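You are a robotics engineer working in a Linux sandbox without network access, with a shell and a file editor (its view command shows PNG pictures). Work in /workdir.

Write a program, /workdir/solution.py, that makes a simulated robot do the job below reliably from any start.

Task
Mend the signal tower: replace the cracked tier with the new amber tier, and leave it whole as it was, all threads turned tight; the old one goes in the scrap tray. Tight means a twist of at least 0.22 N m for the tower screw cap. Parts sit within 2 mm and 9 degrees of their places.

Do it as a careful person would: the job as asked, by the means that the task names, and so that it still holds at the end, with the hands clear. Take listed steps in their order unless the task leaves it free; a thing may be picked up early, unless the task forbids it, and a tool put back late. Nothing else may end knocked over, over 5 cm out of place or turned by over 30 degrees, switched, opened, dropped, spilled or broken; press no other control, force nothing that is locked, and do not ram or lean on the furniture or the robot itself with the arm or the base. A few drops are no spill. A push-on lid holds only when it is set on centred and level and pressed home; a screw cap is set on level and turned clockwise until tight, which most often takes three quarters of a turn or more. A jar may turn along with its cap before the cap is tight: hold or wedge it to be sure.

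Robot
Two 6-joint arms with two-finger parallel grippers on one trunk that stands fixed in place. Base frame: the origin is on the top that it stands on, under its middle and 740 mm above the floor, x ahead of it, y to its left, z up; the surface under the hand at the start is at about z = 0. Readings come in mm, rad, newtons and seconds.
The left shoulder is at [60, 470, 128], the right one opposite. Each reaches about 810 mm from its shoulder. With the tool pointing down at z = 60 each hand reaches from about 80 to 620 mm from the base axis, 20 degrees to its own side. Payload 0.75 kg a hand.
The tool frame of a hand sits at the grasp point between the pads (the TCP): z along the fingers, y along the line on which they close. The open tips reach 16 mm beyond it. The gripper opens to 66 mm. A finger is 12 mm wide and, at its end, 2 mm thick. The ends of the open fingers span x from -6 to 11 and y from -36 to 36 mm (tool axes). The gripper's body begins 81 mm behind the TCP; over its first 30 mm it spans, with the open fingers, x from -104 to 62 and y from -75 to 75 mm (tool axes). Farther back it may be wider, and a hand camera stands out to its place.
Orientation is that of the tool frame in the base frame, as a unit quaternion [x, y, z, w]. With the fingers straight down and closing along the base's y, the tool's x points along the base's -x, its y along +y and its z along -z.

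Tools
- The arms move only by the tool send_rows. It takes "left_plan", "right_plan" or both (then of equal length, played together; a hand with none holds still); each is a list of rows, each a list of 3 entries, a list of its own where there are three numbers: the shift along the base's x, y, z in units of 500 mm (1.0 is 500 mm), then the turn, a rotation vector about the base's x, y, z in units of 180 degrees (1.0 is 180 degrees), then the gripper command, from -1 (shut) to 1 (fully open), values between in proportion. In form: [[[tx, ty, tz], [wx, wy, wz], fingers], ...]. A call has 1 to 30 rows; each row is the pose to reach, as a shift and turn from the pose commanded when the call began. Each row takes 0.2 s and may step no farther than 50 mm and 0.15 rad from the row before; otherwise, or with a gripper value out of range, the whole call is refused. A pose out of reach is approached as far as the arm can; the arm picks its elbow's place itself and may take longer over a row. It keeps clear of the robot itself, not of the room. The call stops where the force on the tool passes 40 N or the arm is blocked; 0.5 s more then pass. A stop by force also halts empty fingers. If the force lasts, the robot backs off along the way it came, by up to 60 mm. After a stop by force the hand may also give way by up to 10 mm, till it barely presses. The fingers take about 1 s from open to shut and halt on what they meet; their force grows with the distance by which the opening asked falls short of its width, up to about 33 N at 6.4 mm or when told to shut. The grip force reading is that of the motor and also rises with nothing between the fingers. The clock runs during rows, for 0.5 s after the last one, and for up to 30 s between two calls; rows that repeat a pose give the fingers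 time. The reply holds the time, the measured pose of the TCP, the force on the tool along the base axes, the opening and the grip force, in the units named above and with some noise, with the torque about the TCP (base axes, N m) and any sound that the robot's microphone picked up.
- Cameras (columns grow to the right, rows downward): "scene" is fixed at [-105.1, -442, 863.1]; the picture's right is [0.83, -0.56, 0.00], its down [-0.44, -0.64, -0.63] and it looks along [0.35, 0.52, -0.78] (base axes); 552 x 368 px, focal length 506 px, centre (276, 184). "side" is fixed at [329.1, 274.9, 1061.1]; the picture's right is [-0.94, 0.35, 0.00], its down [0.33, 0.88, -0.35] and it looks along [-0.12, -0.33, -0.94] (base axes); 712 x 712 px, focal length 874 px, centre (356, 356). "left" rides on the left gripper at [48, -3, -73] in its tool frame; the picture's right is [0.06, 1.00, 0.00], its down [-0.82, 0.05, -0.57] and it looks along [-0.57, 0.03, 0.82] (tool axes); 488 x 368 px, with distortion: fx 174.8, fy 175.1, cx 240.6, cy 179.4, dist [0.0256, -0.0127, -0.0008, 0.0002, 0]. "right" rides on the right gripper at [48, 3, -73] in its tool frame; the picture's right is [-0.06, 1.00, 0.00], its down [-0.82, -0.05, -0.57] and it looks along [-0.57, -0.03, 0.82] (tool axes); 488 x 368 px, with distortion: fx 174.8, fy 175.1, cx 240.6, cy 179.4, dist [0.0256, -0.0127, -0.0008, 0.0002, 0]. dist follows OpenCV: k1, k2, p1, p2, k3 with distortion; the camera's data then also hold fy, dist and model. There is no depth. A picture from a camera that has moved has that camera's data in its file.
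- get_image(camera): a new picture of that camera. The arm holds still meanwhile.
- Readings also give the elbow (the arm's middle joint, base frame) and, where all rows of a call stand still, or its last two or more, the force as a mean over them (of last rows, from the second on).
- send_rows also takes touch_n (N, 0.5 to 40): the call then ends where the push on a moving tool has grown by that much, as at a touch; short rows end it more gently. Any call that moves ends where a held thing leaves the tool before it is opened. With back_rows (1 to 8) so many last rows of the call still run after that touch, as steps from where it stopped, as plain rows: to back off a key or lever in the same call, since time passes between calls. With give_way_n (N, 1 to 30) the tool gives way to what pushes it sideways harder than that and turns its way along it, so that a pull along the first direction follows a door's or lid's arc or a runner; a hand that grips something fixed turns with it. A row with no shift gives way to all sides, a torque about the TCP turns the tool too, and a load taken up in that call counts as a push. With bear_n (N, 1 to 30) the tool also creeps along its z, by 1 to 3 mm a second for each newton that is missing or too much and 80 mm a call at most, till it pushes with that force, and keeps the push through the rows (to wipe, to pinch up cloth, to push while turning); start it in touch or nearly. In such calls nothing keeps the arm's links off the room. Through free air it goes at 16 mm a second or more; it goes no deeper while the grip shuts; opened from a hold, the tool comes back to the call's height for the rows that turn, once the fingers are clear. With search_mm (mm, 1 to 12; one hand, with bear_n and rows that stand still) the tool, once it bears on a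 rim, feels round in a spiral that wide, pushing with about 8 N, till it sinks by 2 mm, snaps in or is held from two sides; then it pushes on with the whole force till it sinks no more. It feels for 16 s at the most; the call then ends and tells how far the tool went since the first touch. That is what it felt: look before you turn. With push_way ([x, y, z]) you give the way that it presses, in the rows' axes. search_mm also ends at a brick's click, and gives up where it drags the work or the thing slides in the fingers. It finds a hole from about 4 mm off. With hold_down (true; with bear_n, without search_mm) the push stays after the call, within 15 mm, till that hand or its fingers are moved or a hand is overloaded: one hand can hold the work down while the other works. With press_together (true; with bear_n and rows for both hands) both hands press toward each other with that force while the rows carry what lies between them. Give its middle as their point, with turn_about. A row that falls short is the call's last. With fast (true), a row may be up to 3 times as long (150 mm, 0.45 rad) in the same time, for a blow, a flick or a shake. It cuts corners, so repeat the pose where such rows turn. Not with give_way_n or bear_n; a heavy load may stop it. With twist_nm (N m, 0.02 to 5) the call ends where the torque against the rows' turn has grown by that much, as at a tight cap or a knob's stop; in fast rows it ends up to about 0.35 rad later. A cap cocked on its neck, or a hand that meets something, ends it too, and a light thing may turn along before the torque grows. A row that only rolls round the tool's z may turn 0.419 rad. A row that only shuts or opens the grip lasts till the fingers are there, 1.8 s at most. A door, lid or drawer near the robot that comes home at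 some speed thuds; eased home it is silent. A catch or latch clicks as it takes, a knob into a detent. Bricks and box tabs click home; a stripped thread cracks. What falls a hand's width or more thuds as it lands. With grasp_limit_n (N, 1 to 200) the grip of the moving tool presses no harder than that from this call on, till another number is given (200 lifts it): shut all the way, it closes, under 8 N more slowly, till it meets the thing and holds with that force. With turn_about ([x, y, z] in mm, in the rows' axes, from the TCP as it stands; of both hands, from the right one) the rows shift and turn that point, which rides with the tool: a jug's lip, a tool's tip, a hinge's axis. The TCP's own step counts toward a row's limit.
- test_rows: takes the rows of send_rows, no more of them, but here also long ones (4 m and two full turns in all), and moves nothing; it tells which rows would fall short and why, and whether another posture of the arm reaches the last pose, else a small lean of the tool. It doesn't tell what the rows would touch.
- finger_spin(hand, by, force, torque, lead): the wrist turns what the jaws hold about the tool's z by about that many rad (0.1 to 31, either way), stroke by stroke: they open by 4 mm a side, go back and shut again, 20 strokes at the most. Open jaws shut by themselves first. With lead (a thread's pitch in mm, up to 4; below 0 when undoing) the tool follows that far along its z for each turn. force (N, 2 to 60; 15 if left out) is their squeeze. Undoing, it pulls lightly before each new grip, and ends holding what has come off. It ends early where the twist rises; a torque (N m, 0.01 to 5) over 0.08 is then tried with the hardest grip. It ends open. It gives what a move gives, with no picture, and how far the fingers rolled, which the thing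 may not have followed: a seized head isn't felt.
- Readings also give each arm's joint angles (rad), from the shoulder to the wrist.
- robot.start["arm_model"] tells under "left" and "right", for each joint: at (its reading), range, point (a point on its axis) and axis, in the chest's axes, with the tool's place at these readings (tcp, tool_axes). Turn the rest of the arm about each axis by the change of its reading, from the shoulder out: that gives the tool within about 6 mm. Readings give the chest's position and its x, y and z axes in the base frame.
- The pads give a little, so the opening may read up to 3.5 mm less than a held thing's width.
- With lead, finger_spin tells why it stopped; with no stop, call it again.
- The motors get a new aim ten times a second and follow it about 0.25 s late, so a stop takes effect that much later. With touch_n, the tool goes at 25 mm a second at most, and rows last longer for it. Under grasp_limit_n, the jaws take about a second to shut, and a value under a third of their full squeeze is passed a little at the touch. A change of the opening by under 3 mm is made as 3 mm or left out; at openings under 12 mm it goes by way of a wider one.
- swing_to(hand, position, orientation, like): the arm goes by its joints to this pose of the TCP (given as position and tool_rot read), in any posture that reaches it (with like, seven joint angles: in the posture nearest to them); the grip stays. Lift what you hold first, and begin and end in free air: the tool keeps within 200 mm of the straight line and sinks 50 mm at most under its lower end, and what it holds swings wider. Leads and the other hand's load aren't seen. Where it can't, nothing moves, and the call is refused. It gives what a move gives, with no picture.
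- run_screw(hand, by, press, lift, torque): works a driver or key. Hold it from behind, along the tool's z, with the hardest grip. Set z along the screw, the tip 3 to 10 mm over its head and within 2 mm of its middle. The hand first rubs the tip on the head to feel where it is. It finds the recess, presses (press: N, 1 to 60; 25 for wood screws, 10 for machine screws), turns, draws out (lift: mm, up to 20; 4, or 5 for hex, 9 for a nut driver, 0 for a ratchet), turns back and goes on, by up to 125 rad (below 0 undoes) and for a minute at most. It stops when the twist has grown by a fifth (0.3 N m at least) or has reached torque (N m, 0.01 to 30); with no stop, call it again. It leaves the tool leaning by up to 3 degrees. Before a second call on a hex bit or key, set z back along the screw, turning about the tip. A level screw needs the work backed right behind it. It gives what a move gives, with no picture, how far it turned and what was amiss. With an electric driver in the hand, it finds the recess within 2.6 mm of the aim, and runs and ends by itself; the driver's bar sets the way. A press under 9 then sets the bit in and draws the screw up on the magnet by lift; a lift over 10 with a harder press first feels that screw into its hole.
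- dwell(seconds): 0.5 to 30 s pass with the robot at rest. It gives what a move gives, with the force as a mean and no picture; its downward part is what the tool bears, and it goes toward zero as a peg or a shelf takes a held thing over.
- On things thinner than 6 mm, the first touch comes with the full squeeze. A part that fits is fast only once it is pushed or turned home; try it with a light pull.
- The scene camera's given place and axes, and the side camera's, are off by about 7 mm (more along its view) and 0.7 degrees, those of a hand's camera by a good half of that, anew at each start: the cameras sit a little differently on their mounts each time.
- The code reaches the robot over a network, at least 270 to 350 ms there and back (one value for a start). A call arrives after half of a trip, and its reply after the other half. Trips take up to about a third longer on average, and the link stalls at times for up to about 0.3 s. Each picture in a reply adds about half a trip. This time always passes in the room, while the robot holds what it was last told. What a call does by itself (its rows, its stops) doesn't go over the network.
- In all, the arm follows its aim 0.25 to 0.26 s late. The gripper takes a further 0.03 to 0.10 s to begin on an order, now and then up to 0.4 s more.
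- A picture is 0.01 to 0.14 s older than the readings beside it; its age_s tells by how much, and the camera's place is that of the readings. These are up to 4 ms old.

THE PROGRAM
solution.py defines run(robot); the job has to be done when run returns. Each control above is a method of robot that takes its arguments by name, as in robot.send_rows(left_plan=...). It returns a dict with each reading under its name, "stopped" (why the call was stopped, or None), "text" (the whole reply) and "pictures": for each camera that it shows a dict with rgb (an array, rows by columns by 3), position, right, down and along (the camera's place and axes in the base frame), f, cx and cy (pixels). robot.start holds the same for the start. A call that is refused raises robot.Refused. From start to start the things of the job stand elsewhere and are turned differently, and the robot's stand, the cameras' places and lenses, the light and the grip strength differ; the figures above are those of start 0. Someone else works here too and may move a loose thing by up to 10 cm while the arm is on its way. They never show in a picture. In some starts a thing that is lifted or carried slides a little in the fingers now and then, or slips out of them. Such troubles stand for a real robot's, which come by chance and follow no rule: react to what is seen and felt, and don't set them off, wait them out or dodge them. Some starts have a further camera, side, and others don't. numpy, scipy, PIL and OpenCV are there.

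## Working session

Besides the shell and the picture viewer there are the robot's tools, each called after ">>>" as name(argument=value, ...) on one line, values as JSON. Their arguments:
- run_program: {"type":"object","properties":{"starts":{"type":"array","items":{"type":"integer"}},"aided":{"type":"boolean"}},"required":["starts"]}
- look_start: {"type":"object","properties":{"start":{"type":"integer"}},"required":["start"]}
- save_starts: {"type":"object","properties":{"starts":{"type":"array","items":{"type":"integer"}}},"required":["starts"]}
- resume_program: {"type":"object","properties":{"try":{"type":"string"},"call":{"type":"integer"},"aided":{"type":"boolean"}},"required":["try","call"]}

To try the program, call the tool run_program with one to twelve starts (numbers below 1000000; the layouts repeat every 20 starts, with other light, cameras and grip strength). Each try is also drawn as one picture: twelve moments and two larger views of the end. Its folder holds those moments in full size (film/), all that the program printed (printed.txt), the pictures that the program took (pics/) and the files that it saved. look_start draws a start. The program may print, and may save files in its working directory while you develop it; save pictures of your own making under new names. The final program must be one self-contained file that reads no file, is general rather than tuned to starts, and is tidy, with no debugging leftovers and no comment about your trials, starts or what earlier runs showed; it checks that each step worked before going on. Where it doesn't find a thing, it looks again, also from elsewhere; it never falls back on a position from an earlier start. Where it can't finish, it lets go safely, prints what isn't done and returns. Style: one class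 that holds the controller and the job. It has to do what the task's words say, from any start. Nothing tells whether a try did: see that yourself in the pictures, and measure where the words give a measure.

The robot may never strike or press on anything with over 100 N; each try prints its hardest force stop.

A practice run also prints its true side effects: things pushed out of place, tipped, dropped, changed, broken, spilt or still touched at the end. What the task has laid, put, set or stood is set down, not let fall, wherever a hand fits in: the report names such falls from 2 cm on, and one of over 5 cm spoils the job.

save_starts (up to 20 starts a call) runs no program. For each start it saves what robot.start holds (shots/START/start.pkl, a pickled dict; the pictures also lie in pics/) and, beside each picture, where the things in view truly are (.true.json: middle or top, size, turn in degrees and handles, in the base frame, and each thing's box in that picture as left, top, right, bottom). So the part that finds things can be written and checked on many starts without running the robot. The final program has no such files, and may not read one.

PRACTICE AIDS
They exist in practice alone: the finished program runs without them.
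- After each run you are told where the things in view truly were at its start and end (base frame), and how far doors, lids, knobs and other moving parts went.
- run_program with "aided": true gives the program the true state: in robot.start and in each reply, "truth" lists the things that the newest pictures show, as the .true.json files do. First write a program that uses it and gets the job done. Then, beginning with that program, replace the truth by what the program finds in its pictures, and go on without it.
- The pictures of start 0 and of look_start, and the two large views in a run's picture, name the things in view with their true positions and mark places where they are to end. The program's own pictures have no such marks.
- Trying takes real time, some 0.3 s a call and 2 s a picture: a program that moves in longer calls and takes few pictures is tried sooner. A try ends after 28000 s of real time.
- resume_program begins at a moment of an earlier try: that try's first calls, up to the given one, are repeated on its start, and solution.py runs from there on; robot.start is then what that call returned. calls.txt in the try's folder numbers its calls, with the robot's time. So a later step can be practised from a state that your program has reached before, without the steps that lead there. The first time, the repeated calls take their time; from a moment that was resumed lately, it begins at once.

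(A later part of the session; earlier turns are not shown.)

```bash
cd /workdir; cat dev/fit.py; cat dev/an10.py dev/an11.py; cat dev/truth.py; cat dev/mk.sh
```

```text
from vis import *
from scipy.ndimage import map_coordinates
from kin import rod
def signal(img,name):
    r,g,b=img[...,0],img[...,1],img[...,2]
    if name=='red': return r-g
    if name=='amber': return r-b
    if name=='green': return g-r
    if name=='white': return (r+g+b)/3
    if name=='blue': return b
    if name=='dark': return -(r+g)/2
    if name=='black': return -(r+g+b)/3
G=dict(px=48,py=55,pz=8,lx0=-43.5,lx1=-31.5,ly=26,rb=27,zb0=10.5,zb1=48,rl=26.8,zl0=10,zl1=40,rc=26.7,zc0=168,zc1=186,rc0=26.7,rs=26.8,rsb=27)
def ring(r,z,phi,up,radial=0):
    e=np.stack([np.cos(phi),np.sin(phi),0*phi],-1)
    return r*e+[0,0,z], np.stack([-e[:,1],e[:,0],0*phi],-1), e*radial+[0,0,up]
def line(a,b,inward,n):
    a=np.array(a,float);b=np.array(b,float);t=(np.arange(n)+.5)[:,None]/n
    return a+(b-a)*t,np.tile((b-a)/np.linalg.norm(b-a),(n,1)),np.tile(np.array(inward,float),(n,1))
def hidden(X,c,r,z0,z1):
    d=c-X; a=(d[:,:2]**2).sum(1); b=(X[:,:2]*d[:,:2]).sum(1); k=(X[:,:2]**2).sum(1)-r*r
    D=b*b-a*k; s=np.sqrt(np.maximum(D,0)); t0=np.maximum((-b-s)/a,0); t1=np.minimum((-b+s)/a,1)
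    za=X[:,2]+t0*d[:,2]; zb=X[:,2]+t1*d[:,2]
    return (D>0)&(t1>t0)&(np.maximum(za,zb)>z0)&(np.minimum(za,zb)<z1)
def tower(c,G,tiers=('green','amber','red'),cap=True,vis=None):
    """c: camera in the tower frame; returns list of (name,signal,X,T,inward)"""
    out=[]; top=48+40*len(tiers)+(18 if cap else 0)
    def add(name,sig,XTI,ok=None):
        X,T,I=XTI
        if vis is not None: ok=vis[name]
        elif ok is None: ok=np.ones(len(X),bool)
        out.append((name,sig,X[ok],T[ok],I[ok],ok))
    free=lambda X:~hidden(X,c,29.5,0,top+2)
    px,py,pz=G['px'],G['py'],G['pz']
    for s in (1,-1):
        z=0 if s*c[0]>px else pz; L=line([s*px,-46,z],[s*px,46,z],[-s,0,0],16); add(f'plx{s}','dark',L,free(L[0]))
        z=0 if s*c[1]>py else pz; L=line([-39,s*py,z],[39,s*py,z],[0,-s,0],14); add(f'ply{s}','dark',L,free(L[0]))
        L=line([G['lx0']+2,s*G['ly'],pz],[G['lx1']-2,s*G['ly'],pz],[0,-s,0],3); add(f'lby{s}','white',L,free(L[0]))
    L=line([G['lx0'],-24,pz],[G['lx0'],24,pz],[1,0,0],10); add('lb0','white',L,free(L[0]))
    L=line([G['lx1'],-24,pz],[G['lx1'],24,pz],[-1,0,0],10); add('lb1','white',L,free(L[0]))
    a=np.arctan2(c[1],c[0]); D=np.hypot(c[0],c[1]); h=np.arccos(min(1,27/D))
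    if vis is not None: a,h=vis['_']
    out.append(('_',None,None,None,None,(a,h)))
    if h>.3:
        phi=a+np.linspace(-.85,.85,17)*h
        add('b0','white',ring(G['rb'],G['zb0'],phi,1)); add('b1','white',ring(G['rb'],G['zb1'],phi,-1))
        for i,t in enumerate(tiers):
            z=42+40*i
            add(t+'0',t,ring(G['rl'],z+G['zl0'],phi,1)); add(t+'1',t,ring(G['rl'],z+G['zl1'],phi,-1))
            for s in (1,-1):
                b=a+s*h; e=np.array([np.cos(b),np.sin(b),0])
                add(f'{t}s{s}',t,line(e*G['rs']+[0,0,z+13],e*G['rs']+[0,0,z+37],-e,5))
        if cap: add('c0','white',ring(G['rc0'],G['zc0'],phi,1))
    if cap and c[2]>190:
        phi=a+np.pi+np.linspace(-1,1,61)*(np.pi-h-.1)
        add('c1','blue',ring(G['rc'],G['zc1'],phi,0,-1))
    return out
def search(cam,sig,X,T,I,L):
    u=cam.proj(X); t=cam.proj(X+T*.2)-u; t/=np.linalg.norm(t,axis=1)[:,None]+1e-9
    n=np.c_[-t[:,1],t[:,0]]; n*=np.sign(((cam.proj(X+I*.2)-u)*n).sum(1))[:,None]
    s=np.arange(-L-1,L+1.01,.25)
    P=u[:,None,None]+n[:,None,None]*s[None,:,None,None]+t[:,None,None]*np.array([-1,0,1.])[None,None,:,None]
    if not hasattr(cam,'sig'): cam.sig={}
    if sig not in cam.sig: cam.sig[sig]=signal(cam.img,sig)
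    v=map_coordinates(cam.sig[sig],[P[...,1],P[...,0]],order=1,mode='nearest').mean(-1)
    d=v[:,8:]-v[:,:-8]; s=s[4:-4]
    k=np.argmax(d*np.exp(-.5*(s/L)**2*.5),1); i=np.arange(len(k))
    for _ in range(3):
        k=np.clip(k,1,len(s)-2); k=k+np.argmax(np.stack([d[i,k-1],d[i,k],d[i,k+1]]),0)-1
    ok=(k>1)&(k<len(s)-2); k=np.clip(k,2,len(s)-3)
    a,b,c=d[i,k-2],d[i,k],d[i,k+2]; off=s[k]+.5*np.clip(.5*(a-c)/np.minimum(a-2*b+c,-1e-6),-1,1)
    H,W=cam.rgb.shape[:2]
    ok&=(b>8)&(u[:,0]>3)&(u[:,0]<W-4)&(u[:,1]>3)&(u[:,1]<H-4)
    return u+n*off[:,None],n,ok*np.minimum(1,b/20)
def measure(cam,org,G,L,**kw):
    M=tower(cam.p-org,G,**kw); out={}
    for name,sig,X,T,I,ok in M:
        if sig and len(X): out[name]=search(cam,sig,X+org,T,I,L)
    return out,{m[0]:m[5] for m in M}
def resid(cam,org,G,meas,vis,R,p,**kw):
    M=[m for m in tower(cam.p-org,G,vis=vis,**kw) if m[0] in meas]
    u=cam.proj(np.vstack([m[2] for m in M])+org,R,p)
    m,n,w=[np.concatenate([meas[x[0]][k] for x in M]) for k in range(3)]
    return ((u-m)*n).sum(1)*w
def coarse(cam,org,G,S=28,**kw):
    M=[m for m in tower(cam.p-org,G,**kw) if m[1] and len(m[2])]
    sc=np.zeros((2*S+1,2*S+1)); us=[]
    for name,sig,X,T,I,ok in M:
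        X=X+org; u=cam.proj(X); t=cam.proj(X+T*.2)-u; t/=np.linalg.norm(t,axis=1)[:,None]+1e-9
        n=np.c_[-t[:,1],t[:,0]]; n*=np.sign(((cam.proj(X+I*.2)-u)*n).sum(1))[:,None]
        im=cv2.GaussianBlur(signal(cam.img,sig),(0,0),1.5); P=S+2
        gx=np.pad(np.gradient(im,axis=1),P); gy=np.pad(np.gradient(im,axis=0),P)
        for (x,y),(a,b) in zip(np.round(u).astype(int),n):
            if 0<=x<im.shape[1] and 0<=y<im.shape[0]:
                w=np.s_[y+2:y+3+2*S,x+2:x+3+2*S]; sc+=np.clip(gx[w]*a+gy[w]*b,-2,6); us.append((x,y))
    y,x=np.unravel_index(sc.argmax(),sc.shape); u=np.mean(us,0)
    a,b=cam.ray([u,u+[x-S,y-S]])
    cam.R=rod(np.cross(b,a))@cam.R
def fitcam(cam,org,G,**kw):
    coarse(cam,org,G,**kw)
    for L in (6,4,3,2,2):
        meas,vis=measure(cam,org,G,L,**kw)
        R0,p0=cam.R,cam.p
        f=lambda x:np.r_[resid(cam,org,G,meas,vis,rod(x[:3])@R0,p0+x[3:],**kw),(p0+x[3:]-cam.p0)/(30 if L<5 else 5)]
        r=least_squares(f,np.zeros(6),loss='cauchy',f_scale=L/5,x_scale=[.01]*3+[1]*3)
        cam.R=rod(r.x[:3])@R0; cam.p=p0+r.x[3:]
    cam.cov=np.linalg.inv(r.jac.T@r.jac)*.3**2
    return np.median(np.abs(r.fun[r.fun!=0]))
def draw(cam,org,G,k=4,**kw):
    M=[m for m in tower(cam.p-org,G,**kw) if m[1] and len(m[2])]
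    u=cam.proj(np.vstack([m[2] for m in M])+org); c=((u.min(0)+u.max(0))/2).astype(int); h=int(max(np.ptp(u,axis=0))/2+8)
    k=500/(2*h)
    A=np.array([[k,0,-k*(c[0]-h)],[0,k,-k*(c[1]-h)]]); im=cv2.warpAffine(cam.rgb[...,::-1],A,(500,500),flags=cv2.INTER_CUBIC)
    for v in u: cv2.circle(im,tuple(((A@np.r_[v,1])*8).astype(int)),10,(255,255,0),-1,cv2.LINE_AA,3)
    return im
import pickle,sys; sys.path.insert(0,'dev')
from fit import *; from kin import *
np.set_printoptions(precision=2, suppress=True, linewidth=200)
def toolcam(p,rep,h):
    c=Cam(p); t=np.array(rep[h+'_position']); R=Rot.from_quat(rep[h+'_tool_rot']).as_matrix()
    c.p=R.T@(c.p-t); c.R=R.T@c.R; c.p0=c.p.copy(); c.R0=c.R.copy(); c.w=rep[h+'_grip_width']; return c
groups={}
for st in (0,15):
    log=pickle.load(open(f'runs/013_start{st}/log.pkl','rb'))
    for i,e in enumerate(log):
        for h,p in (e[1].get('pictures') or {}).items():
            c=toolcam(p,log[i-1][1],h)
            if c.w>10: groups.setdefault((st,h),[]).append(c)
def edges(g,w,s):
    m=np.array([1,s,1]); o=np.array([0,w/2,0])
    A=(np.array([g[0],g[1],16])+o)*m; B=(np.array([-g[0],g[2],g[3]])+o)*m; U=(np.array([g[4],g[5],-4])+o)*m; V=(np.array([g[6],g[7],-14])+o)*m
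    mid=(A+B+U+V)/4
    L=[line(a+(b-a)*t0,a+(b-a)*t1,(mid-(a+b)/2)/10,n) for a,b,t0,t1,n in ((A,B,.2,.8,6),(A,U,.1,1,10),(B,V,.1,1,10))]
    return [np.vstack(x) for x in zip(*L)]
def both(g,w): return [np.vstack(x) for x in zip(edges(g,w,1),edges(g,w,-1))]
if __name__=='__main__':
    c=groups[0,'right'][0]
    for uv,z in (((174,142.3),16),((178.7,157.7),16),((130,154.3),-4),((155,230),-14),((300,134),16),((298,150),16),((350,142.3),-4),((334,230),-14)):
        print(c.plane([uv],z)[0])
    for k,cs in groups.items(): print(k,cs[0].p0,[c.w for c in cs])
exec(open('dev/an10.py').read().split("if __name__")[0])
g=np.array([4.6,.7,.7,16,10,14,-30,12.])
def tipcoarse(c,g):
    X,T,I=both(g,c.w); im=cv2.GaussianBlur(signal(c.img,'black'),(0,0),1.5); gy,gx=np.gradient(im)
    u=c.proj(X); t=c.proj(X+T*.2)-u; t/=np.linalg.norm(t,axis=1)[:,None]; n=np.c_[-t[:,1],t[:,0]]; n*=np.sign(((c.proj(X+I*.2)-u)*n).sum(1))[:,None]
    D=np.mgrid[-14:15:1,-14:15:1,-24:25:1.5].reshape(3,-1).T@c.R.T
    U=np.round(c.proj(X[None]-D[:,None])).astype(int)
    sc=np.clip(gx[U[...,1],U[...,0]]*n[:,0]+gy[U[...,1],U[...,0]]*n[:,1],-3,8).sum(1)
    return c.p+D[sc.argmax()]
P={k:tipcoarse(cs[0],g) for k,cs in groups.items()}; W={k:np.zeros(3) for k in groups}
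for L in (6,4,3,2,2):
    M={}
    for k,cs in groups.items():
        for c in cs: c.p=P[k]; c.R=rod(W[k])@c.R0; M[id(c)]=search(c,'black',*both(g,c.w),L)
    def f(x):
        out=[]
        for i,(k,cs) in enumerate(groups.items()):
            y=x[8+6*i:14+6*i]; out.append(y[3:]/.007*.2)
            for c in cs:
                m,n,w=M[id(c)]; out.append(((c.proj(both(x[:8],c.w)[0],rod(y[3:])@c.R0,y[:3])-m)*n).sum(1)*w)
        return np.concatenate(out+[[(x[3]-16)*10,(x[7]-12)*.05]])
    r=least_squares(f,np.concatenate([g]+[np.r_[P[k],W[k]] for k in groups]),loss='cauchy',f_scale=L/5,x_scale='jac')
    g=r.x[:8]
    for i,k in enumerate(groups): P[k]=r.x[8+6*i:11+6*i]; W[k]=r.x[11+6*i:14+6*i]
    print(g,np.median(abs(r.fun)))
for k,cs in groups.items(): print(k,(P[k]-cs[0].p0)@cs[0].R0,P[k]-cs[0].p0,np.degrees(W[k]@cs[0].R0))
# all start pictures
out=[]
for st in range(20):
    s=pickle.load(open(f'shots/{st}/start.pkl','rb'))
    for h in ('left','right'):
        c=toolcam(s['pictures'][h],s,h); c.p=tipcoarse(c,g); E=both(g,c.w)
        for L in (3,2):
            m,n,w=search(c,'black',*E,L); r=least_squares(lambda x:((c.proj(E[0],c.R,x)-m)*n).sum(1)*w,c.p,loss='cauchy',f_scale=.4); c.p=r.x
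        out.append(np.r_[(c.p-c.p0)@c.R0,c.p-c.p0,np.median(abs(r.fun)),w.mean()])
        if st in (0,8,15): print(st,h,out[-1])
out=np.array(out); print(out.mean(0),out.std(0),abs(out).max(0),out[:,-1].min())
import json,glob,numpy as np
def truth(st):
    T={}
    for f in glob.glob(f'/workdir/shots/{st}/pics/*.true.json'):
        for t in json.load(open(f))['things']: T[t['name']]=t
    return T
cat dev/kin.py dev/model0.py dev/ctl.py dev/$1.py > solution.py
```

```bash
cd /workdir; cat dev/e12.py dev/e13.py dev/e10.py dev/e11.py; cat dev/model0.py | cut -c1-1500; cat dev/an9.py dev/an5.py; cat dev/sheet.py dev/zoom.py dev/res.sh dev/show.sh; ls runs; ls shots/0 shots/0/pics; cat shots/0/pics/000_scene.true.json | cut -c1-3000
```

```text
def run(robot):
    d = Dev(robot, {'right': [0.13, -0.82, -0.46, 1.87, -1.2, -2.68], 'left': [0, -.7, 0, 0, -1.3, 0]}, MODEL0)
    h = 'right'; d.g[h] = -1
    try:
        d.cmd['left'] = d.read('left'); d.cmd[h] = CMD
        for k in range(14):
            r = d.roll(h, -7, per=3.5); d.pic('left'); d.truth('tower', 'red')
        d.grip(h, 1)
        p, R = d.pose(h); d.move(h, p+[0, 0, 50], R)
    finally:
        d.save()
def run(robot):
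    d = Dev(robot, {}, robot.start['arm_model'])
    T = [t for t in robot.start['truth'] if t['name']=='red tier'][0]['centre']; T = np.array([T[0], T[1], 0.])
    h = 'right'; K = d.K[h]
    def test(poses):
        p0, R0 = d.cmd[h]
        r = robot.test_rows(right_plan=[[list((p-p0)/500), list(rv(R@R0.T)/np.pi), 1] for p, R in poses])
        d.say({k: v for k, v in r.items() if k not in ('pictures', 'truth') and not k.startswith(('left', 'right', 'chest'))})
    try:
        d.say(K.pt[:2], robot.start['chest position'])
        d.swing('left', [220, 400, 330], DOWN)
        az = np.degrees(np.arctan2(T[1]+470, T[0]-60)); u = rz(az)[:, 0]
        d.swing(h, T+[0, 0, 260]-u*60, rz(az)@DOWN)
        if T[0] > 300:
            for z in (195, 200, 205, 210, 215, 220, 230):
                d.say(z); test([(T+[0, 0, z], rz(az)@DOWN)])
            P = T+[80, -140, 0]; P = np.array([60, -470, 0])+rz(40)[:, 0]*537
            d.move(h, P+[0, 0, 230]-rz(40)[:, 0]*50, rz(40)@DOWN)
            for z in (195, 200, 205, 195): d.settle(h, P+[0, 0, z], rz(40)@DOWN); d.say(np.degrees(d.q(h)))
        else:
            d.move(h, T+[0, 0, 240], rz(az)@DOWN)
            for z in (240, 195, 117):
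                for sg in (1, -1):
                    d.say(z, sg); test([(T+[0, 0, z], rz(az+sg*a)@DOWN) for a in range(0, 171, 10)])
            d.pic('scene'); d.pic('side')
            d.move('left', [330, 150, 250], rz(-140)@ry(-60)@DOWN); d.pic('left')
    finally:
        d.save()
def run(robot):
    d = Dev(robot, {'right': [0.13, -0.82, -0.46, 1.87, -1.2, -2.68], 'left': [0, -.7, 0, 0, -1.3, 0]}, MODEL0)
    h = 'right'; d.g[h] = -1; T = np.array([220.2, -50.4, 0])
    try:
        d.cmd['left'] = d.read('left'); d.cmd[h] = CMD
        R = rz(90)@DOWN
        d.roll(h, -140, per=20)
        d.move(h, [190, -200, 240], R); d.move(h, [190, -200, 50], R); d.pic(h)
        for z in (34, 30, 27, 24): d.move(h, [190, -200, z], R, step=3); d.pic(h); d.truth('tower')
        d.grip(h, 1); d.move(h, [190, -200, 80], R); d.pic(h); d.truth('tower'); d.move(h, [190, -200, 240], R)
        d.move(h, T+[0, -20, 240], R); d.pic(h)
        d.settle(h, T+[0, 0, 210], R); d.pic(h); d.settle(h, T+[0, 0, 157], R); d.pic(h); d.grip(h, -1); d.pic(h); d.pic('left'); d.truth('red', 'cra')
        for z in (165, 180, 200, 225):
            d.move(h, T+[0, 0, z], R, step=6); d.pic('left'); d.truth('red', 'cra')
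        d.pic(h)
        d.move(h, T+[0, 0, 290], R); d.pic('left'); d.pic(h)
    finally:
        d.save()
def run(robot):
    d = Dev(robot, {'right': [0.13, -0.82, -0.46, 1.87, -1.2, -2.68], 'left': [0, -.7, 0, 0, -1.3, 0]}, MODEL0)
    h = 'right'; d.g[h] = -1; T = np.array([220.4, -50.8, 0])
    try:
        d.cmd['left'] = d.read('left'); d.cmd[h] = CMD
        for off, dy, tilt in (([0, 0], 0, 0), ([1.2, 0], 4, 0), ([0, -2], -7, 0), ([-3, 0], 12, 0), ([0, 0], 0, 2)):
            d.say('OFFSET', off, dy, tilt)
            R = rz(90+dy)@ry(tilt)@DOWN; P = T+[*off, 0]-R[:, 2]*34-[0, 0, 34]
            d.settle(h, P+[0, 0, 218], R); d.pic(h); d.truth('red')
            for z in (213, 210, 207):
                r = d.move(h, P+[0, 0, z], R, learn=False)
                if r[h+'_contact_force'][2] > 10: break
            d.pic(h); d.truth('red')
            if d.pose(h)[0][2] > 209.5:
                d.raw(h, [([0]*3, [0]*3)]*3, 'search', bear_n=8, search_mm=5); d.pic(h); d.truth('red')
            P = T-R[:, 2]*34-[0, 0, 34]
            for z in (195, 180, 168, 164, 161, 158, 155):
                if d.pose(h)[0][2] < z: continue
                r = d.move(h, P+[0, 0, z], R, step=4, learn=False)
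                if r[h+'_contact_force'][2] > 14: break
            d.pic(h); d.truth('red', 'cra')
            d.move(h, P+[0, 0, 220], R, step=6, learn=False)
    finally:
        d.save()
MODEL0 = {'left': {'at': [1.03795, 0.17052, 0.00017, 0.97878, -0.00035, 2.00486, 1.03655], 'range': [[-3.05433, 3.05433], [-1.81514, 1.22173], [0.0, 0.0], [0.03491, 3.10669], [-3.05433, 3.05433], [-1.8326, 2.19911], [-3.05433, 3.05433]], 'point': [[60.0, 470.0, -48.0], [60.0, 470.0, 0.0], [60.0, 470.0, 0.0], [115.7, 375.6, 285.6], [208.4, 218.4, 367.4], [254.7, 139.8, 408.3], [254.1, 140.9, 303.5]], 'axis': [[0.0, 0.0, -1.0], [0.8614, 0.508, 0.0], [0.0, 0.0, 0.0], [0.8614, 0.508, 0.0], [-0.4635, 0.786, -0.409], [0.8613, 0.5081, 0.0004], [0.0062, -0.0111, 0.9999]], 'slides': [False, False, False, False, False, False, False], 'tcp': [253.6, 142.0, 208.6], 'tool_axes': [[-1.0, 0.0004, 0.0054], [0.0004, 0.9999, 0.0111], [-0.0054, 0.0111, -0.9999]]}, 'right': {'at': [1.04615, 0.34488, 0.0, 0.72012, -0.00017, 2.09038, 1.04353], 'range': [[-3.05433, 3.05433], [-1.81514, 1.22173], [0.0, 0.0], [0.03491, 3.10669], [-3.05433, 3.05433], [-1.8326, 2.19911], [-3.05433, 3.05433]], 'point': [[60.0, -470.0, -48.0], [60.0, -470.0, 0.0], [60.0, -470.0, 0.0], [138.9, -333.7, 262.2], [226.5, -182.3, 359.1], [270.3, -106.6, 407.6], [269.6, -107.8, 302.9]], 'axis': [[0.0, 0.0, 1.0], [-0.8655, 0.5009, 0.0], [0.0, 0.0, 0.0], [-0.8655, 0.5009, 0.0], [0.4382, 0.7571, 0.4845], [-0.8655, 0.501, -0.0001], [-0.0067, -0.0119, -0.9999]], 'slides': [False, False, False, False, False, False, False], 'tcp': [269.1, -109.0, 207.9], 'tool_axes': [[-1.0, -0.0017, 0.006], [-0.0018, 0.9999, -0.0119], [-0.0059, -0.01
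import pickle,sys,numpy as np
sys.path.insert(0,'dev')
from kin import *
from model0 import MODEL0
np.set_printoptions(precision=2,suppress=True,linewidth=200)
for run,h,st in (('010_start0','right',0),('009_start8','right',8),('009_start8','left',8),('009_start15','left',15),('009_start15','right',15)):
    log=pickle.load(open(f'runs/{run}/log.pkl','rb'))
    K=Kin(pickle.load(open(f'shots/{st}/start.pkl','rb')),h)
    L=[];T=[];prev=None
    for tag,r in log:
        if 'cmd' not in r: continue
        q=K.ik(np.array(r[h+'_position'],float),Rot.from_quat(r[h+'_tool_rot']).as_matrix(),np.array(r[h+'_joint angles'])[J6])
        if prev is not None and np.allclose(prev,r['cmd'][h][0]): continue
        prev=r['cmd'][h][0]
        lag=q-K.ik(*r['cmd'][h],q); J=K.jac(q); J[:3]/=1000
        L.append(np.degrees(lag)); T.append(J.T@np.r_[r[h+'_contact_force'],r[h+'_wrist_torque']])
    L=np.array(L)[1:];T=np.array(T)[1:]
    print(run,h,len(L))
    for j in range(6):
        c=np.polyfit(T[:,j],L[:,j],1); print('  ',j,'deg/Nm %.3f  off %.2f  res %.2f  sd %.2f'%(c[0],c[1],np.std(L[:,j]-np.polyval(c,T[:,j])),L[:,j].std()),'tau',np.percentile(T[:,j],[5,95]))
import pickle,sys; sys.path.insert(0,'dev')
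from fit import *
np.set_printoptions(precision=2, suppress=True, linewidth=200)
cams,G=pickle.load(open('dev/cal.pkl','rb'))
for c in cams: c.img=cv2.GaussianBlur(c.rgb.astype(np.float32),(0,0),.6)
gk=[k for k in G if k not in('zc1','rsb','zc0')]
groups=sorted({c.key[:2] for c in cams})
cls=['pl','lb','b0','b1','lens0','lens1','sil','c0','c1']
def klass(n):
    if n[:2] in('pl','lb'): return n[:2]
    if n in cls: return n
    if 's1' in n or 's-1' in n: return 'sil'
    return 'lens'+n[-1]
bias=np.zeros(len(cls)); N=len(gk)+len(cls)+4*len(groups)
intr=np.zeros((len(groups),4))
for it in range(3):
    H=np.zeros((N,N)); b=np.zeros(N); st=[]; rs=[];rc=[]
    for c in cams:
        m,v=measure(c,c.org,G,2.5); c.sig={}
        wt=np.concatenate([m[k][2] for k in m]); ci=np.concatenate([[cls.index(klass(k))]*len(m[k][2]) for k in m])
        r0=resid(c,c.org,G,m,v,c.R,c.p); r=r0+bias[ci]*wt*-1; w=1/np.sqrt(1+(r/.4)**2); rs.append(r[wt>0]); rc.append(ci[wt>0])
        A=np.zeros((len(r),N))
        A[:,:len(gk)]=np.array([(resid(c,c.org,{**G,k:G[k]+.01},m,v,c.R,c.p)-r0)/.01 for k in gk]).T
        A[np.arange(len(r)),len(gk)+ci]=-wt
        o=len(gk)+len(cls)+4*groups.index(c.key[:2])
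        for j,a in enumerate((('f','fy'),('cx',),('cy',),('fy',))):
            for t in a: setattr(c,t,getattr(c,t)+.01)
            A[:,o+j]=(resid(c,c.org,G,m,v,c.R,c.p)-r0)/.01
            for t in a: setattr(c,t,getattr(c,t)-.01)
        A*=w[:,None]
        B=np.array([(resid(c,c.org,G,m,v,rod(x[:3])@c.R,c.p+x[3:])-r0)/1e-4 for x in np.eye(6)*1e-4]).T*w[:,None]
        Bi=np.linalg.pinv(B); Ap=A-B@(Bi@A); H+=Ap.T@Ap; b+=Ap.T@(r*w); st.append((Bi,A,r*w))
    k=gk.index('zb1'); H[k,k]+=1e5; b[k]+=1e5*(G['zb1']-48)
    d=-np.linalg.solve(H+np.eye(N)*1e-2,b)
    for k,x in zip(gk,d): G[k]+=x
    bias+=d[len(gk):len(gk)+len(cls)]; di=d[len(gk)+len(cls):].reshape(-1,4); intr+=di
    for c,(Bi,A,r) in zip(cams,st):
        x=-Bi@(r+A@d); c.R=rod(x[:3])@c.R; c.p=c.p+x[3:]; e=di[groups.index(c.key[:2])]
        c.f+=e[0]; c.fy+=e[0]+e[3]; c.cx+=e[1]; c.cy+=e[2]
    rs=np.concatenate(rs); rc=np.concatenate(rc)
    print(np.median(np.abs(rs)),[round(float(np.median(np.abs(rs[rc==i]))),2) for i in range(len(cls))])
print({k:round(float(v),2) for k,v in G.items()},dict(zip(cls,bias.round(2).tolist()))); print(groups,intr,0.3*np.sqrt(np.diag(np.linalg.inv(H))[-4:]))
for c in cams: c.img=None
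pickle.dump((cams,G),open('dev/cal2.pkl','wb'))
import pickle,cv2,numpy as np,sys
def sheet(ims,out,cols=3,k=1.0):
    ims=[cv2.resize(i,(int(488*k),int(368*k)),interpolation=cv2.INTER_CUBIC) for i in ims]
    while len(ims)%cols: ims.append(ims[0]*0)
    cv2.imwrite(out,np.vstack([np.hstack(ims[r:r+cols]) for r in range(0,len(ims),cols)]))
if __name__=='__main__':
    log=pickle.load(open(sys.argv[1]+'/log.pkl','rb'))
    ims=[]
    for i,e in enumerate(log):
        for c,p in (e[1].get('pictures') or {}).items():
            im=p['rgb'][...,::-1].copy(); cv2.putText(im,f'{i} {c}',(5,im.shape[0]-8),0,0.6,(0,255,255),2); ims.append(im)
    a,b=(int(sys.argv[2]),int(sys.argv[3])) if len(sys.argv)>2 else (0,99)
    sheet(ims[a:b],'dev/a.png',int(sys.argv[4]) if len(sys.argv)>4 else 3,float(sys.argv[5]) if len(sys.argv)>5 else 1)
import pickle,cv2,numpy as np,sys
# zoom.py run  idx:x0,y0,w,h ...
log=pickle.load(open(sys.argv[1]+'/log.pkl','rb')); ims=[]
for a in sys.argv[2:]:
    i,b=a.split(':'); x,y,w,h=map(int,b.split(','))
    p=list(log[int(i)][1]['pictures'].values())[0]['rgb'][y:y+h,x:x+w,::-1]
    p=(255*(p/255.)**.7).astype(np.uint8)
    ims.append(cv2.resize(p,(int(w*600/h),600),interpolation=cv2.INTER_CUBIC))
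cv2.imwrite('dev/a.png',np.hstack(ims))
# res.sh script run call : build a resume script with the commanded pose of that call
python3 - "$@" <<'P'
import pickle,sys,numpy as np
e,run,call=sys.argv[1:4]; h=sys.argv[4] if len(sys.argv)>4 else 'right'
log=pickle.load(open(f'runs/{run}/log.pkl','rb'))
p,R=log[int(call)-1-int(sys.argv[5] if len(sys.argv)>5 else 0)][1]['cmd'][h]
open('solution.py','w').write(''.join(open(f'dev/{n}.py').read()+'\n' for n in ('kin','model0','ctl'))+f'CMD=(np.array({p.tolist()}),np.array({R.tolist()}))\n'+open(f'dev/{e}.py').read())
P
cat runs/$1/out.txt | grep -v -E '^ +(lag|want)' | sed -E -e "s/'red tier'/red/; s/'tower screw cap'/cap/; s/'cracked tier'/crk/; s/'amber tier'/amb/; s/'green tier'/grn/; s/\.0([],])/\1/g; s/'stops so far[^']*'//; s/; the commanded pose is now the measured one/ CMD=M/; s/\(the readings are from after the stop\)//; s/\[\]//" | paste -sd' ' | sed -E 's/ ([0-9]+ (raw|grip|settle|move|bear|dwell|search|swing|twist)|[A-Z]{4,})/\n\1/g; s/  +/ /g' | awk '{ if ($2=="settle") {last=$0; n++} else { if (n) print last " (n=" n ")"; n=0; print } }'
002_start0
003_start0
003_start15
003_start8
004_start0
005_start0
006_start0
007_start0
008_start0
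009_start15
009_start8
010_start0
011_start0
012_start0
013_start0
013_start15
014_start0
015_start0
016_start0
017_start0
018_start10
018_start9
shots/0:
pics
start.pkl

shots/0/pics:
000_left.json
000_left.png
000_left.true.json
000_right.json
000_right.png
000_right.true.json
000_scene.json
000_scene.png
000_scene.true.json
000_side.json
000_side.png
000_side.true.json
{"time_s": 0.0, "things": [{"name": "green tier", "centre": [220.0, -50.0, 65.0], "size": [54.0, 54.0, 46.0], "yaw": -90.0, "tilt": 0, "foot_top_z": [42.0, 88.0], "box": [290, 241, 321, 262]}, {"name": "amber tier", "centre": [101.0, -24.0, 23.0], "size": [54.0, 54.0, 46.0], "yaw": 144.0, "tilt": 0, "foot_top_z": [0.0, 46.0], "box": [228, 258, 259, 295]}, {"name": "red tier", "centre": [220.0, -50.0, 145.0], "size": [54.0, 54.0, 46.0], "yaw": -90.0, "tilt": 0, "foot_top_z": [122.0, 168.0], "box": [291, 214, 324, 238]}, {"name": "tower screw cap", "centre": [220.0, -50.0, 177.0], "size": [54.0, 54.0, 18.0], "yaw": -90.0, "tilt": 0, "foot_top_z": [168.0, 186.0], "box": [292, 193, 325, 224]}, {"name": "cracked tier", "centre": [220.0, -50.0, 105.0], "size": [54.0, 54.0, 46.0], "yaw": -90.0, "tilt": 0, "foot_top_z": [82.0, 128.0], "box": [291, 227, 322, 250]}, {"name": "scrap", "top": [270.0, 190.0, 4.0], "size": [154.0, 114.0], "yaw": -87.0}, {"name": "scrap tray", "centre": [270.0, 190.0, 20.0], "size": [160.0, 120.0, 40.0], "yaw": -87.0, "tilt": 0, "foot_top_z": [0.0, 40.0], "box": [216, 129, 301, 206]}, {"name": "purple tier", "centre": [330.0, -275.0, 23.0], "size": [54.0, 54.0, 46.0], "yaw": -20.0, "tilt": 0, "foot_top_z": [0.0, 46.0]}, {"name": "signal tower leaflet", "centre": [551.0, 72.0, 133.0], "size": [420.0, 193.0, 265.0], "yaw": -74.0, "tilt": 0, "foot_top_z": [0.0, 265.0], "box": [292, 5, 536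, 227]}, {"name": "blue tier", "centre": [260.0, -350.0, 23.0], "size": [54.0, 54.0, 46.0], "yaw": -120.0, "tilt": 0, "foot_top_z": [0.0, 46.0]}]}
```

View /workdir/start0/pics/000_scene.png

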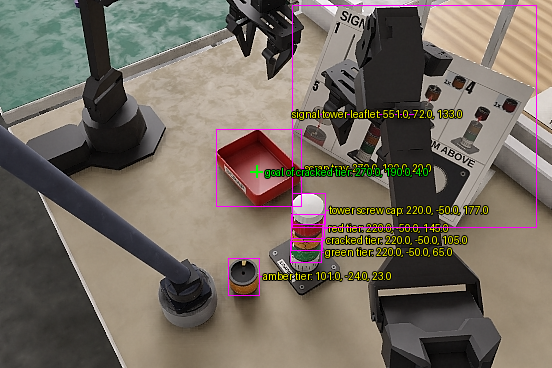

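View /workdir/start0/pics/000_side.png

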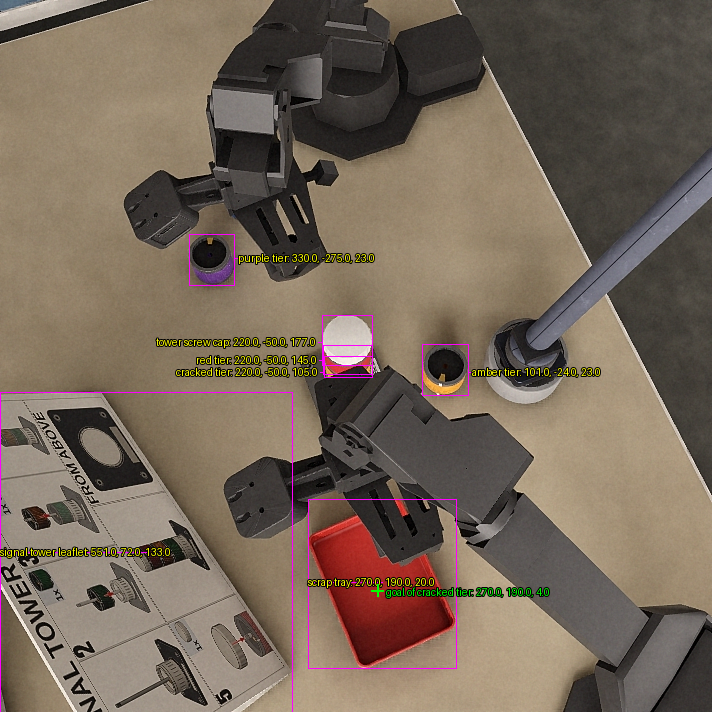

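```bash
cd /workdir; python3 dev/sheet.py runs/014_start0 0 12 4 0.9; python3 - <<'P'
import pickle
for r in ('014_start0','015_start0','010_start0'):
    log=pickle.load(open(f'runs/{r}/log.pkl','rb'))
    print(r,[(i,list(e[1]['pictures'])) for i,e in enumerate(log) if e[1].get('pictures')])
P
```

```text
014_start0 [(3, ['right']), (5, ['right']), (7, ['right']), (9, ['right']), (11, ['right']), (14, ['right']), (17, ['right']), (25, ['right']), (30, ['right']), (32, ['right']), (33, ['left']), (35, ['left']), (37, ['left']), (39, ['left']), (41, ['left']), (42, ['right']), (44, ['left']), (45, ['right'])]
015_start0 [(7, ['right']), (11, ['right']), (19, ['right']), (24, ['right']), (28, ['right']), (36, ['right']), (40, ['right']), (44, ['right']), (51, ['right']), (54, ['right']), (58, ['right']), (60, ['right']), (64, ['right']), (71, ['right']), (75, ['right']), (77, ['right']), (78, ['right'])]
010_start0 [(13, ['left']), (24, ['left']), (31, ['left']), (38, ['left']), (41, ['left']), (43, ['left']), (44, ['right'])]
```

View /workdir/dev/a.png

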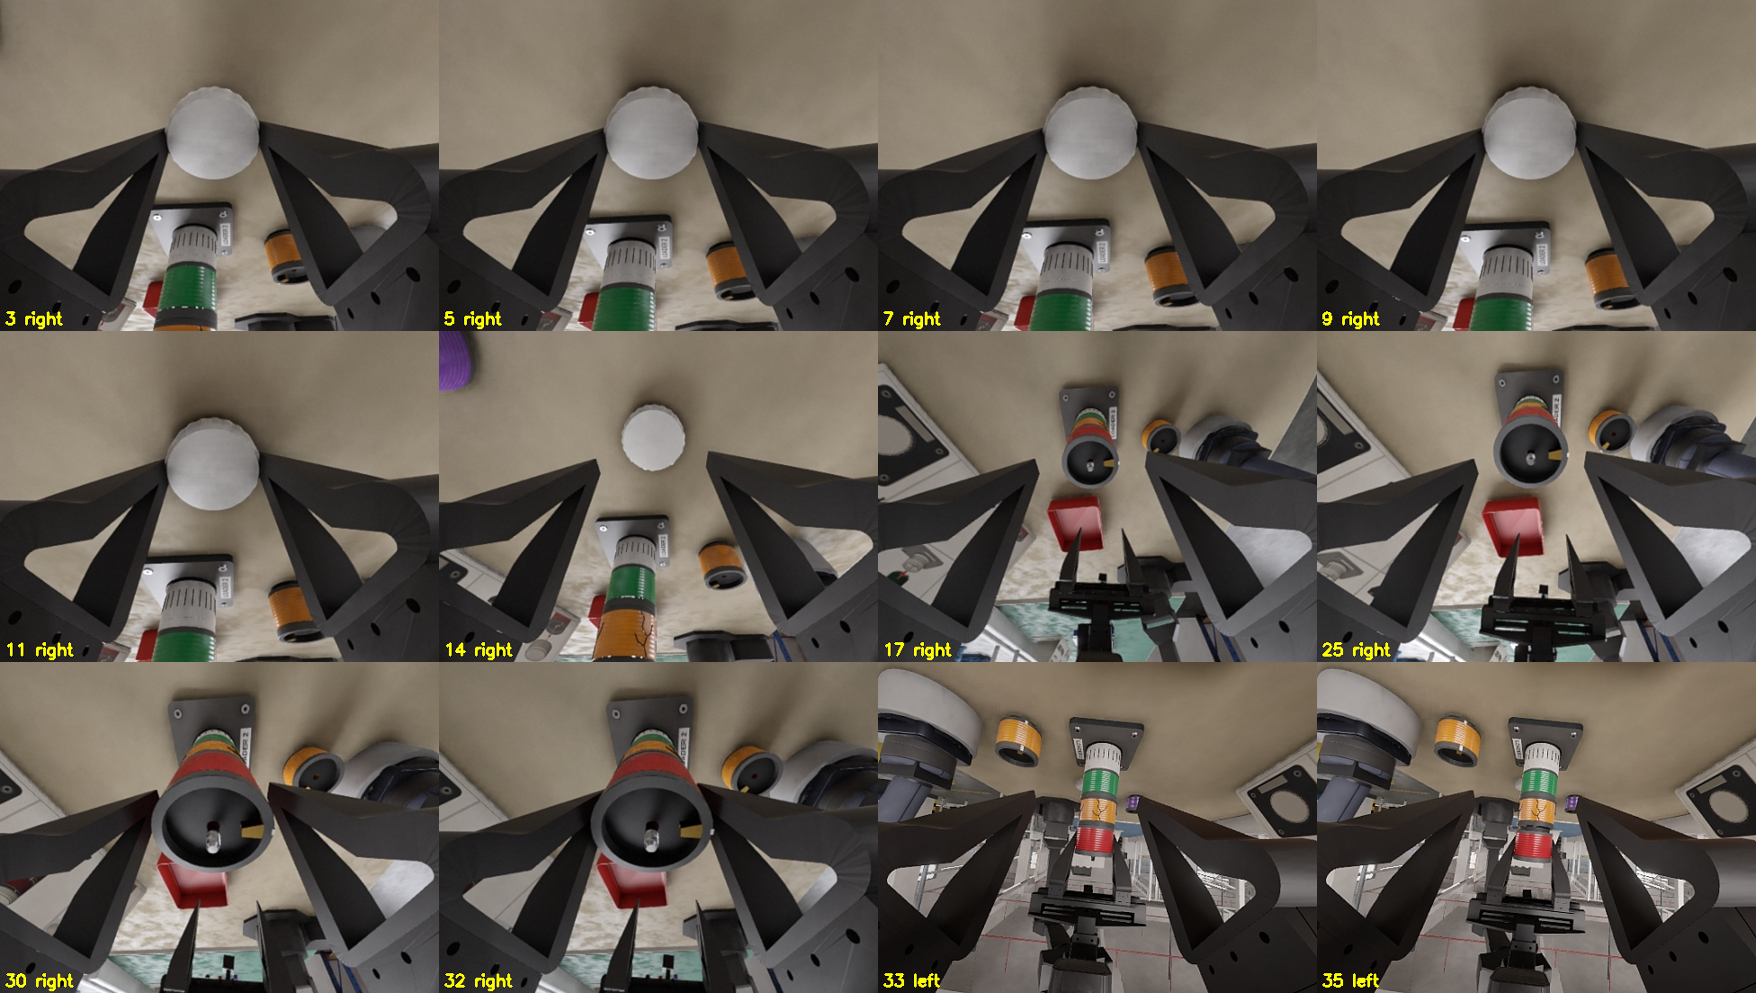

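```bash
cd /workdir; python3 - <<'P'
import pickle,sys,cv2,numpy as np
sys.path.insert(0,'dev')
ims=[]
for st in range(20):
    s=pickle.load(open(f'shots/{st}/start.pkl','rb'))
    im=s['pictures']['scene']['rgb'][...,::-1]
    ims.append(cv2.resize(im,(414,276),interpolation=cv2.INTER_AREA))
cv2.imwrite('dev/a.png',np.vstack([np.hstack(ims[r:r+4]) for r in range(0,20,4)]))
print([ (st,list(pickle.load(open(f'shots/{st}/start.pkl','rb'))['pictures'])) for st in range(4)])
print({k:(v if k!='rgb' else 0) for k,v in s['pictures']['left'].items()})
print([np.round(pickle.load(open(f'shots/{st}/start.pkl','rb'))['pictures']['scene']['position']).tolist() for st in range(20)])
print([np.round(pickle.load(open(f'shots/{st}/start.pkl','rb'))['pictures'].get('side',{'position':0})['position']).tolist() for st in range(20)])
P
```

```text
[(0, ['scene', 'right', 'left', 'side']), (1, ['scene', 'right', 'left', 'side']), (2, ['scene', 'right', 'left', 'side']), (3, ['scene', 'right', 'left', 'side'])]
{'position': array([253.5, 467.1, 406.5]), 'right': array([-0.0617,  0.9981,  0.0037]), 'down': array([0.8206, 0.0487, 0.5695]), 'along': array([ 0.5682,  0.0382, -0.822 ]), 'f': 174.8, 'cx': 240.6, 'cy': 179.4, 'fy': 175.1, 'dist': array([ 0.0256, -0.0127, -0.0008,  0.0002,  0.    ]), 'model': 'radial', 'age_s': 0.022, 'rgb': 0}
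[[-105.0, -442.0, 863.0], [-80.0, -243.0, 876.0], [-318.0, -257.0, 756.0], [-170.0, -374.0, 792.0], [-21.0, 592.0, 911.0], [-661.0, -801.0, 939.0], [-242.0, 889.0, 954.0], [-196.0, -507.0, 1042.0], [-468.0, -646.0, 754.0], [-133.0, -570.0, 844.0], [-522.0, 531.0, 789.0], [-482.0, -579.0, 1045.0], [-453.0, -578.0, 917.0], [-428.0, -507.0, 977.0], [-115.0, -529.0, 1058.0], [-177.0, -1015.0, 965.0], [-40.0, -417.0, 861.0], [-234.0, -605.0, 941.0], [-184.0, -450.0, 679.0], [-404.0, -500.0, 823.0]]
[[329.0, 275.0, 1061.0], [53.0, 355.0, 995.0], [10.0, 236.0, 1042.0], [-117.0, 322.0, 1028.0], [-115.0, 218.0, 1391.0], [340.0, -228.0, 1231.0], [-85.0, -222.0, 1368.0], [-54.0, 65.0, 1214.0], [-374.0, -249.0, 1481.0], [-34.0, 148.0, 1422.0], [-144.0, -160.0, 1093.0], [-174.0, 224.0, 1023.0], [32.0, -117.0, 1013.0], [59.0, 274.0, 1027.0], [324.0, -30.0, 1235.0], [237.0, -187.0, 1152.0], [-32.0, 339.0, 1026.0], [-168.0, 13.0, 1159.0], [-83.0, 231.0, 1021.0], [-142.0, 179.0, 1130.0]]
```

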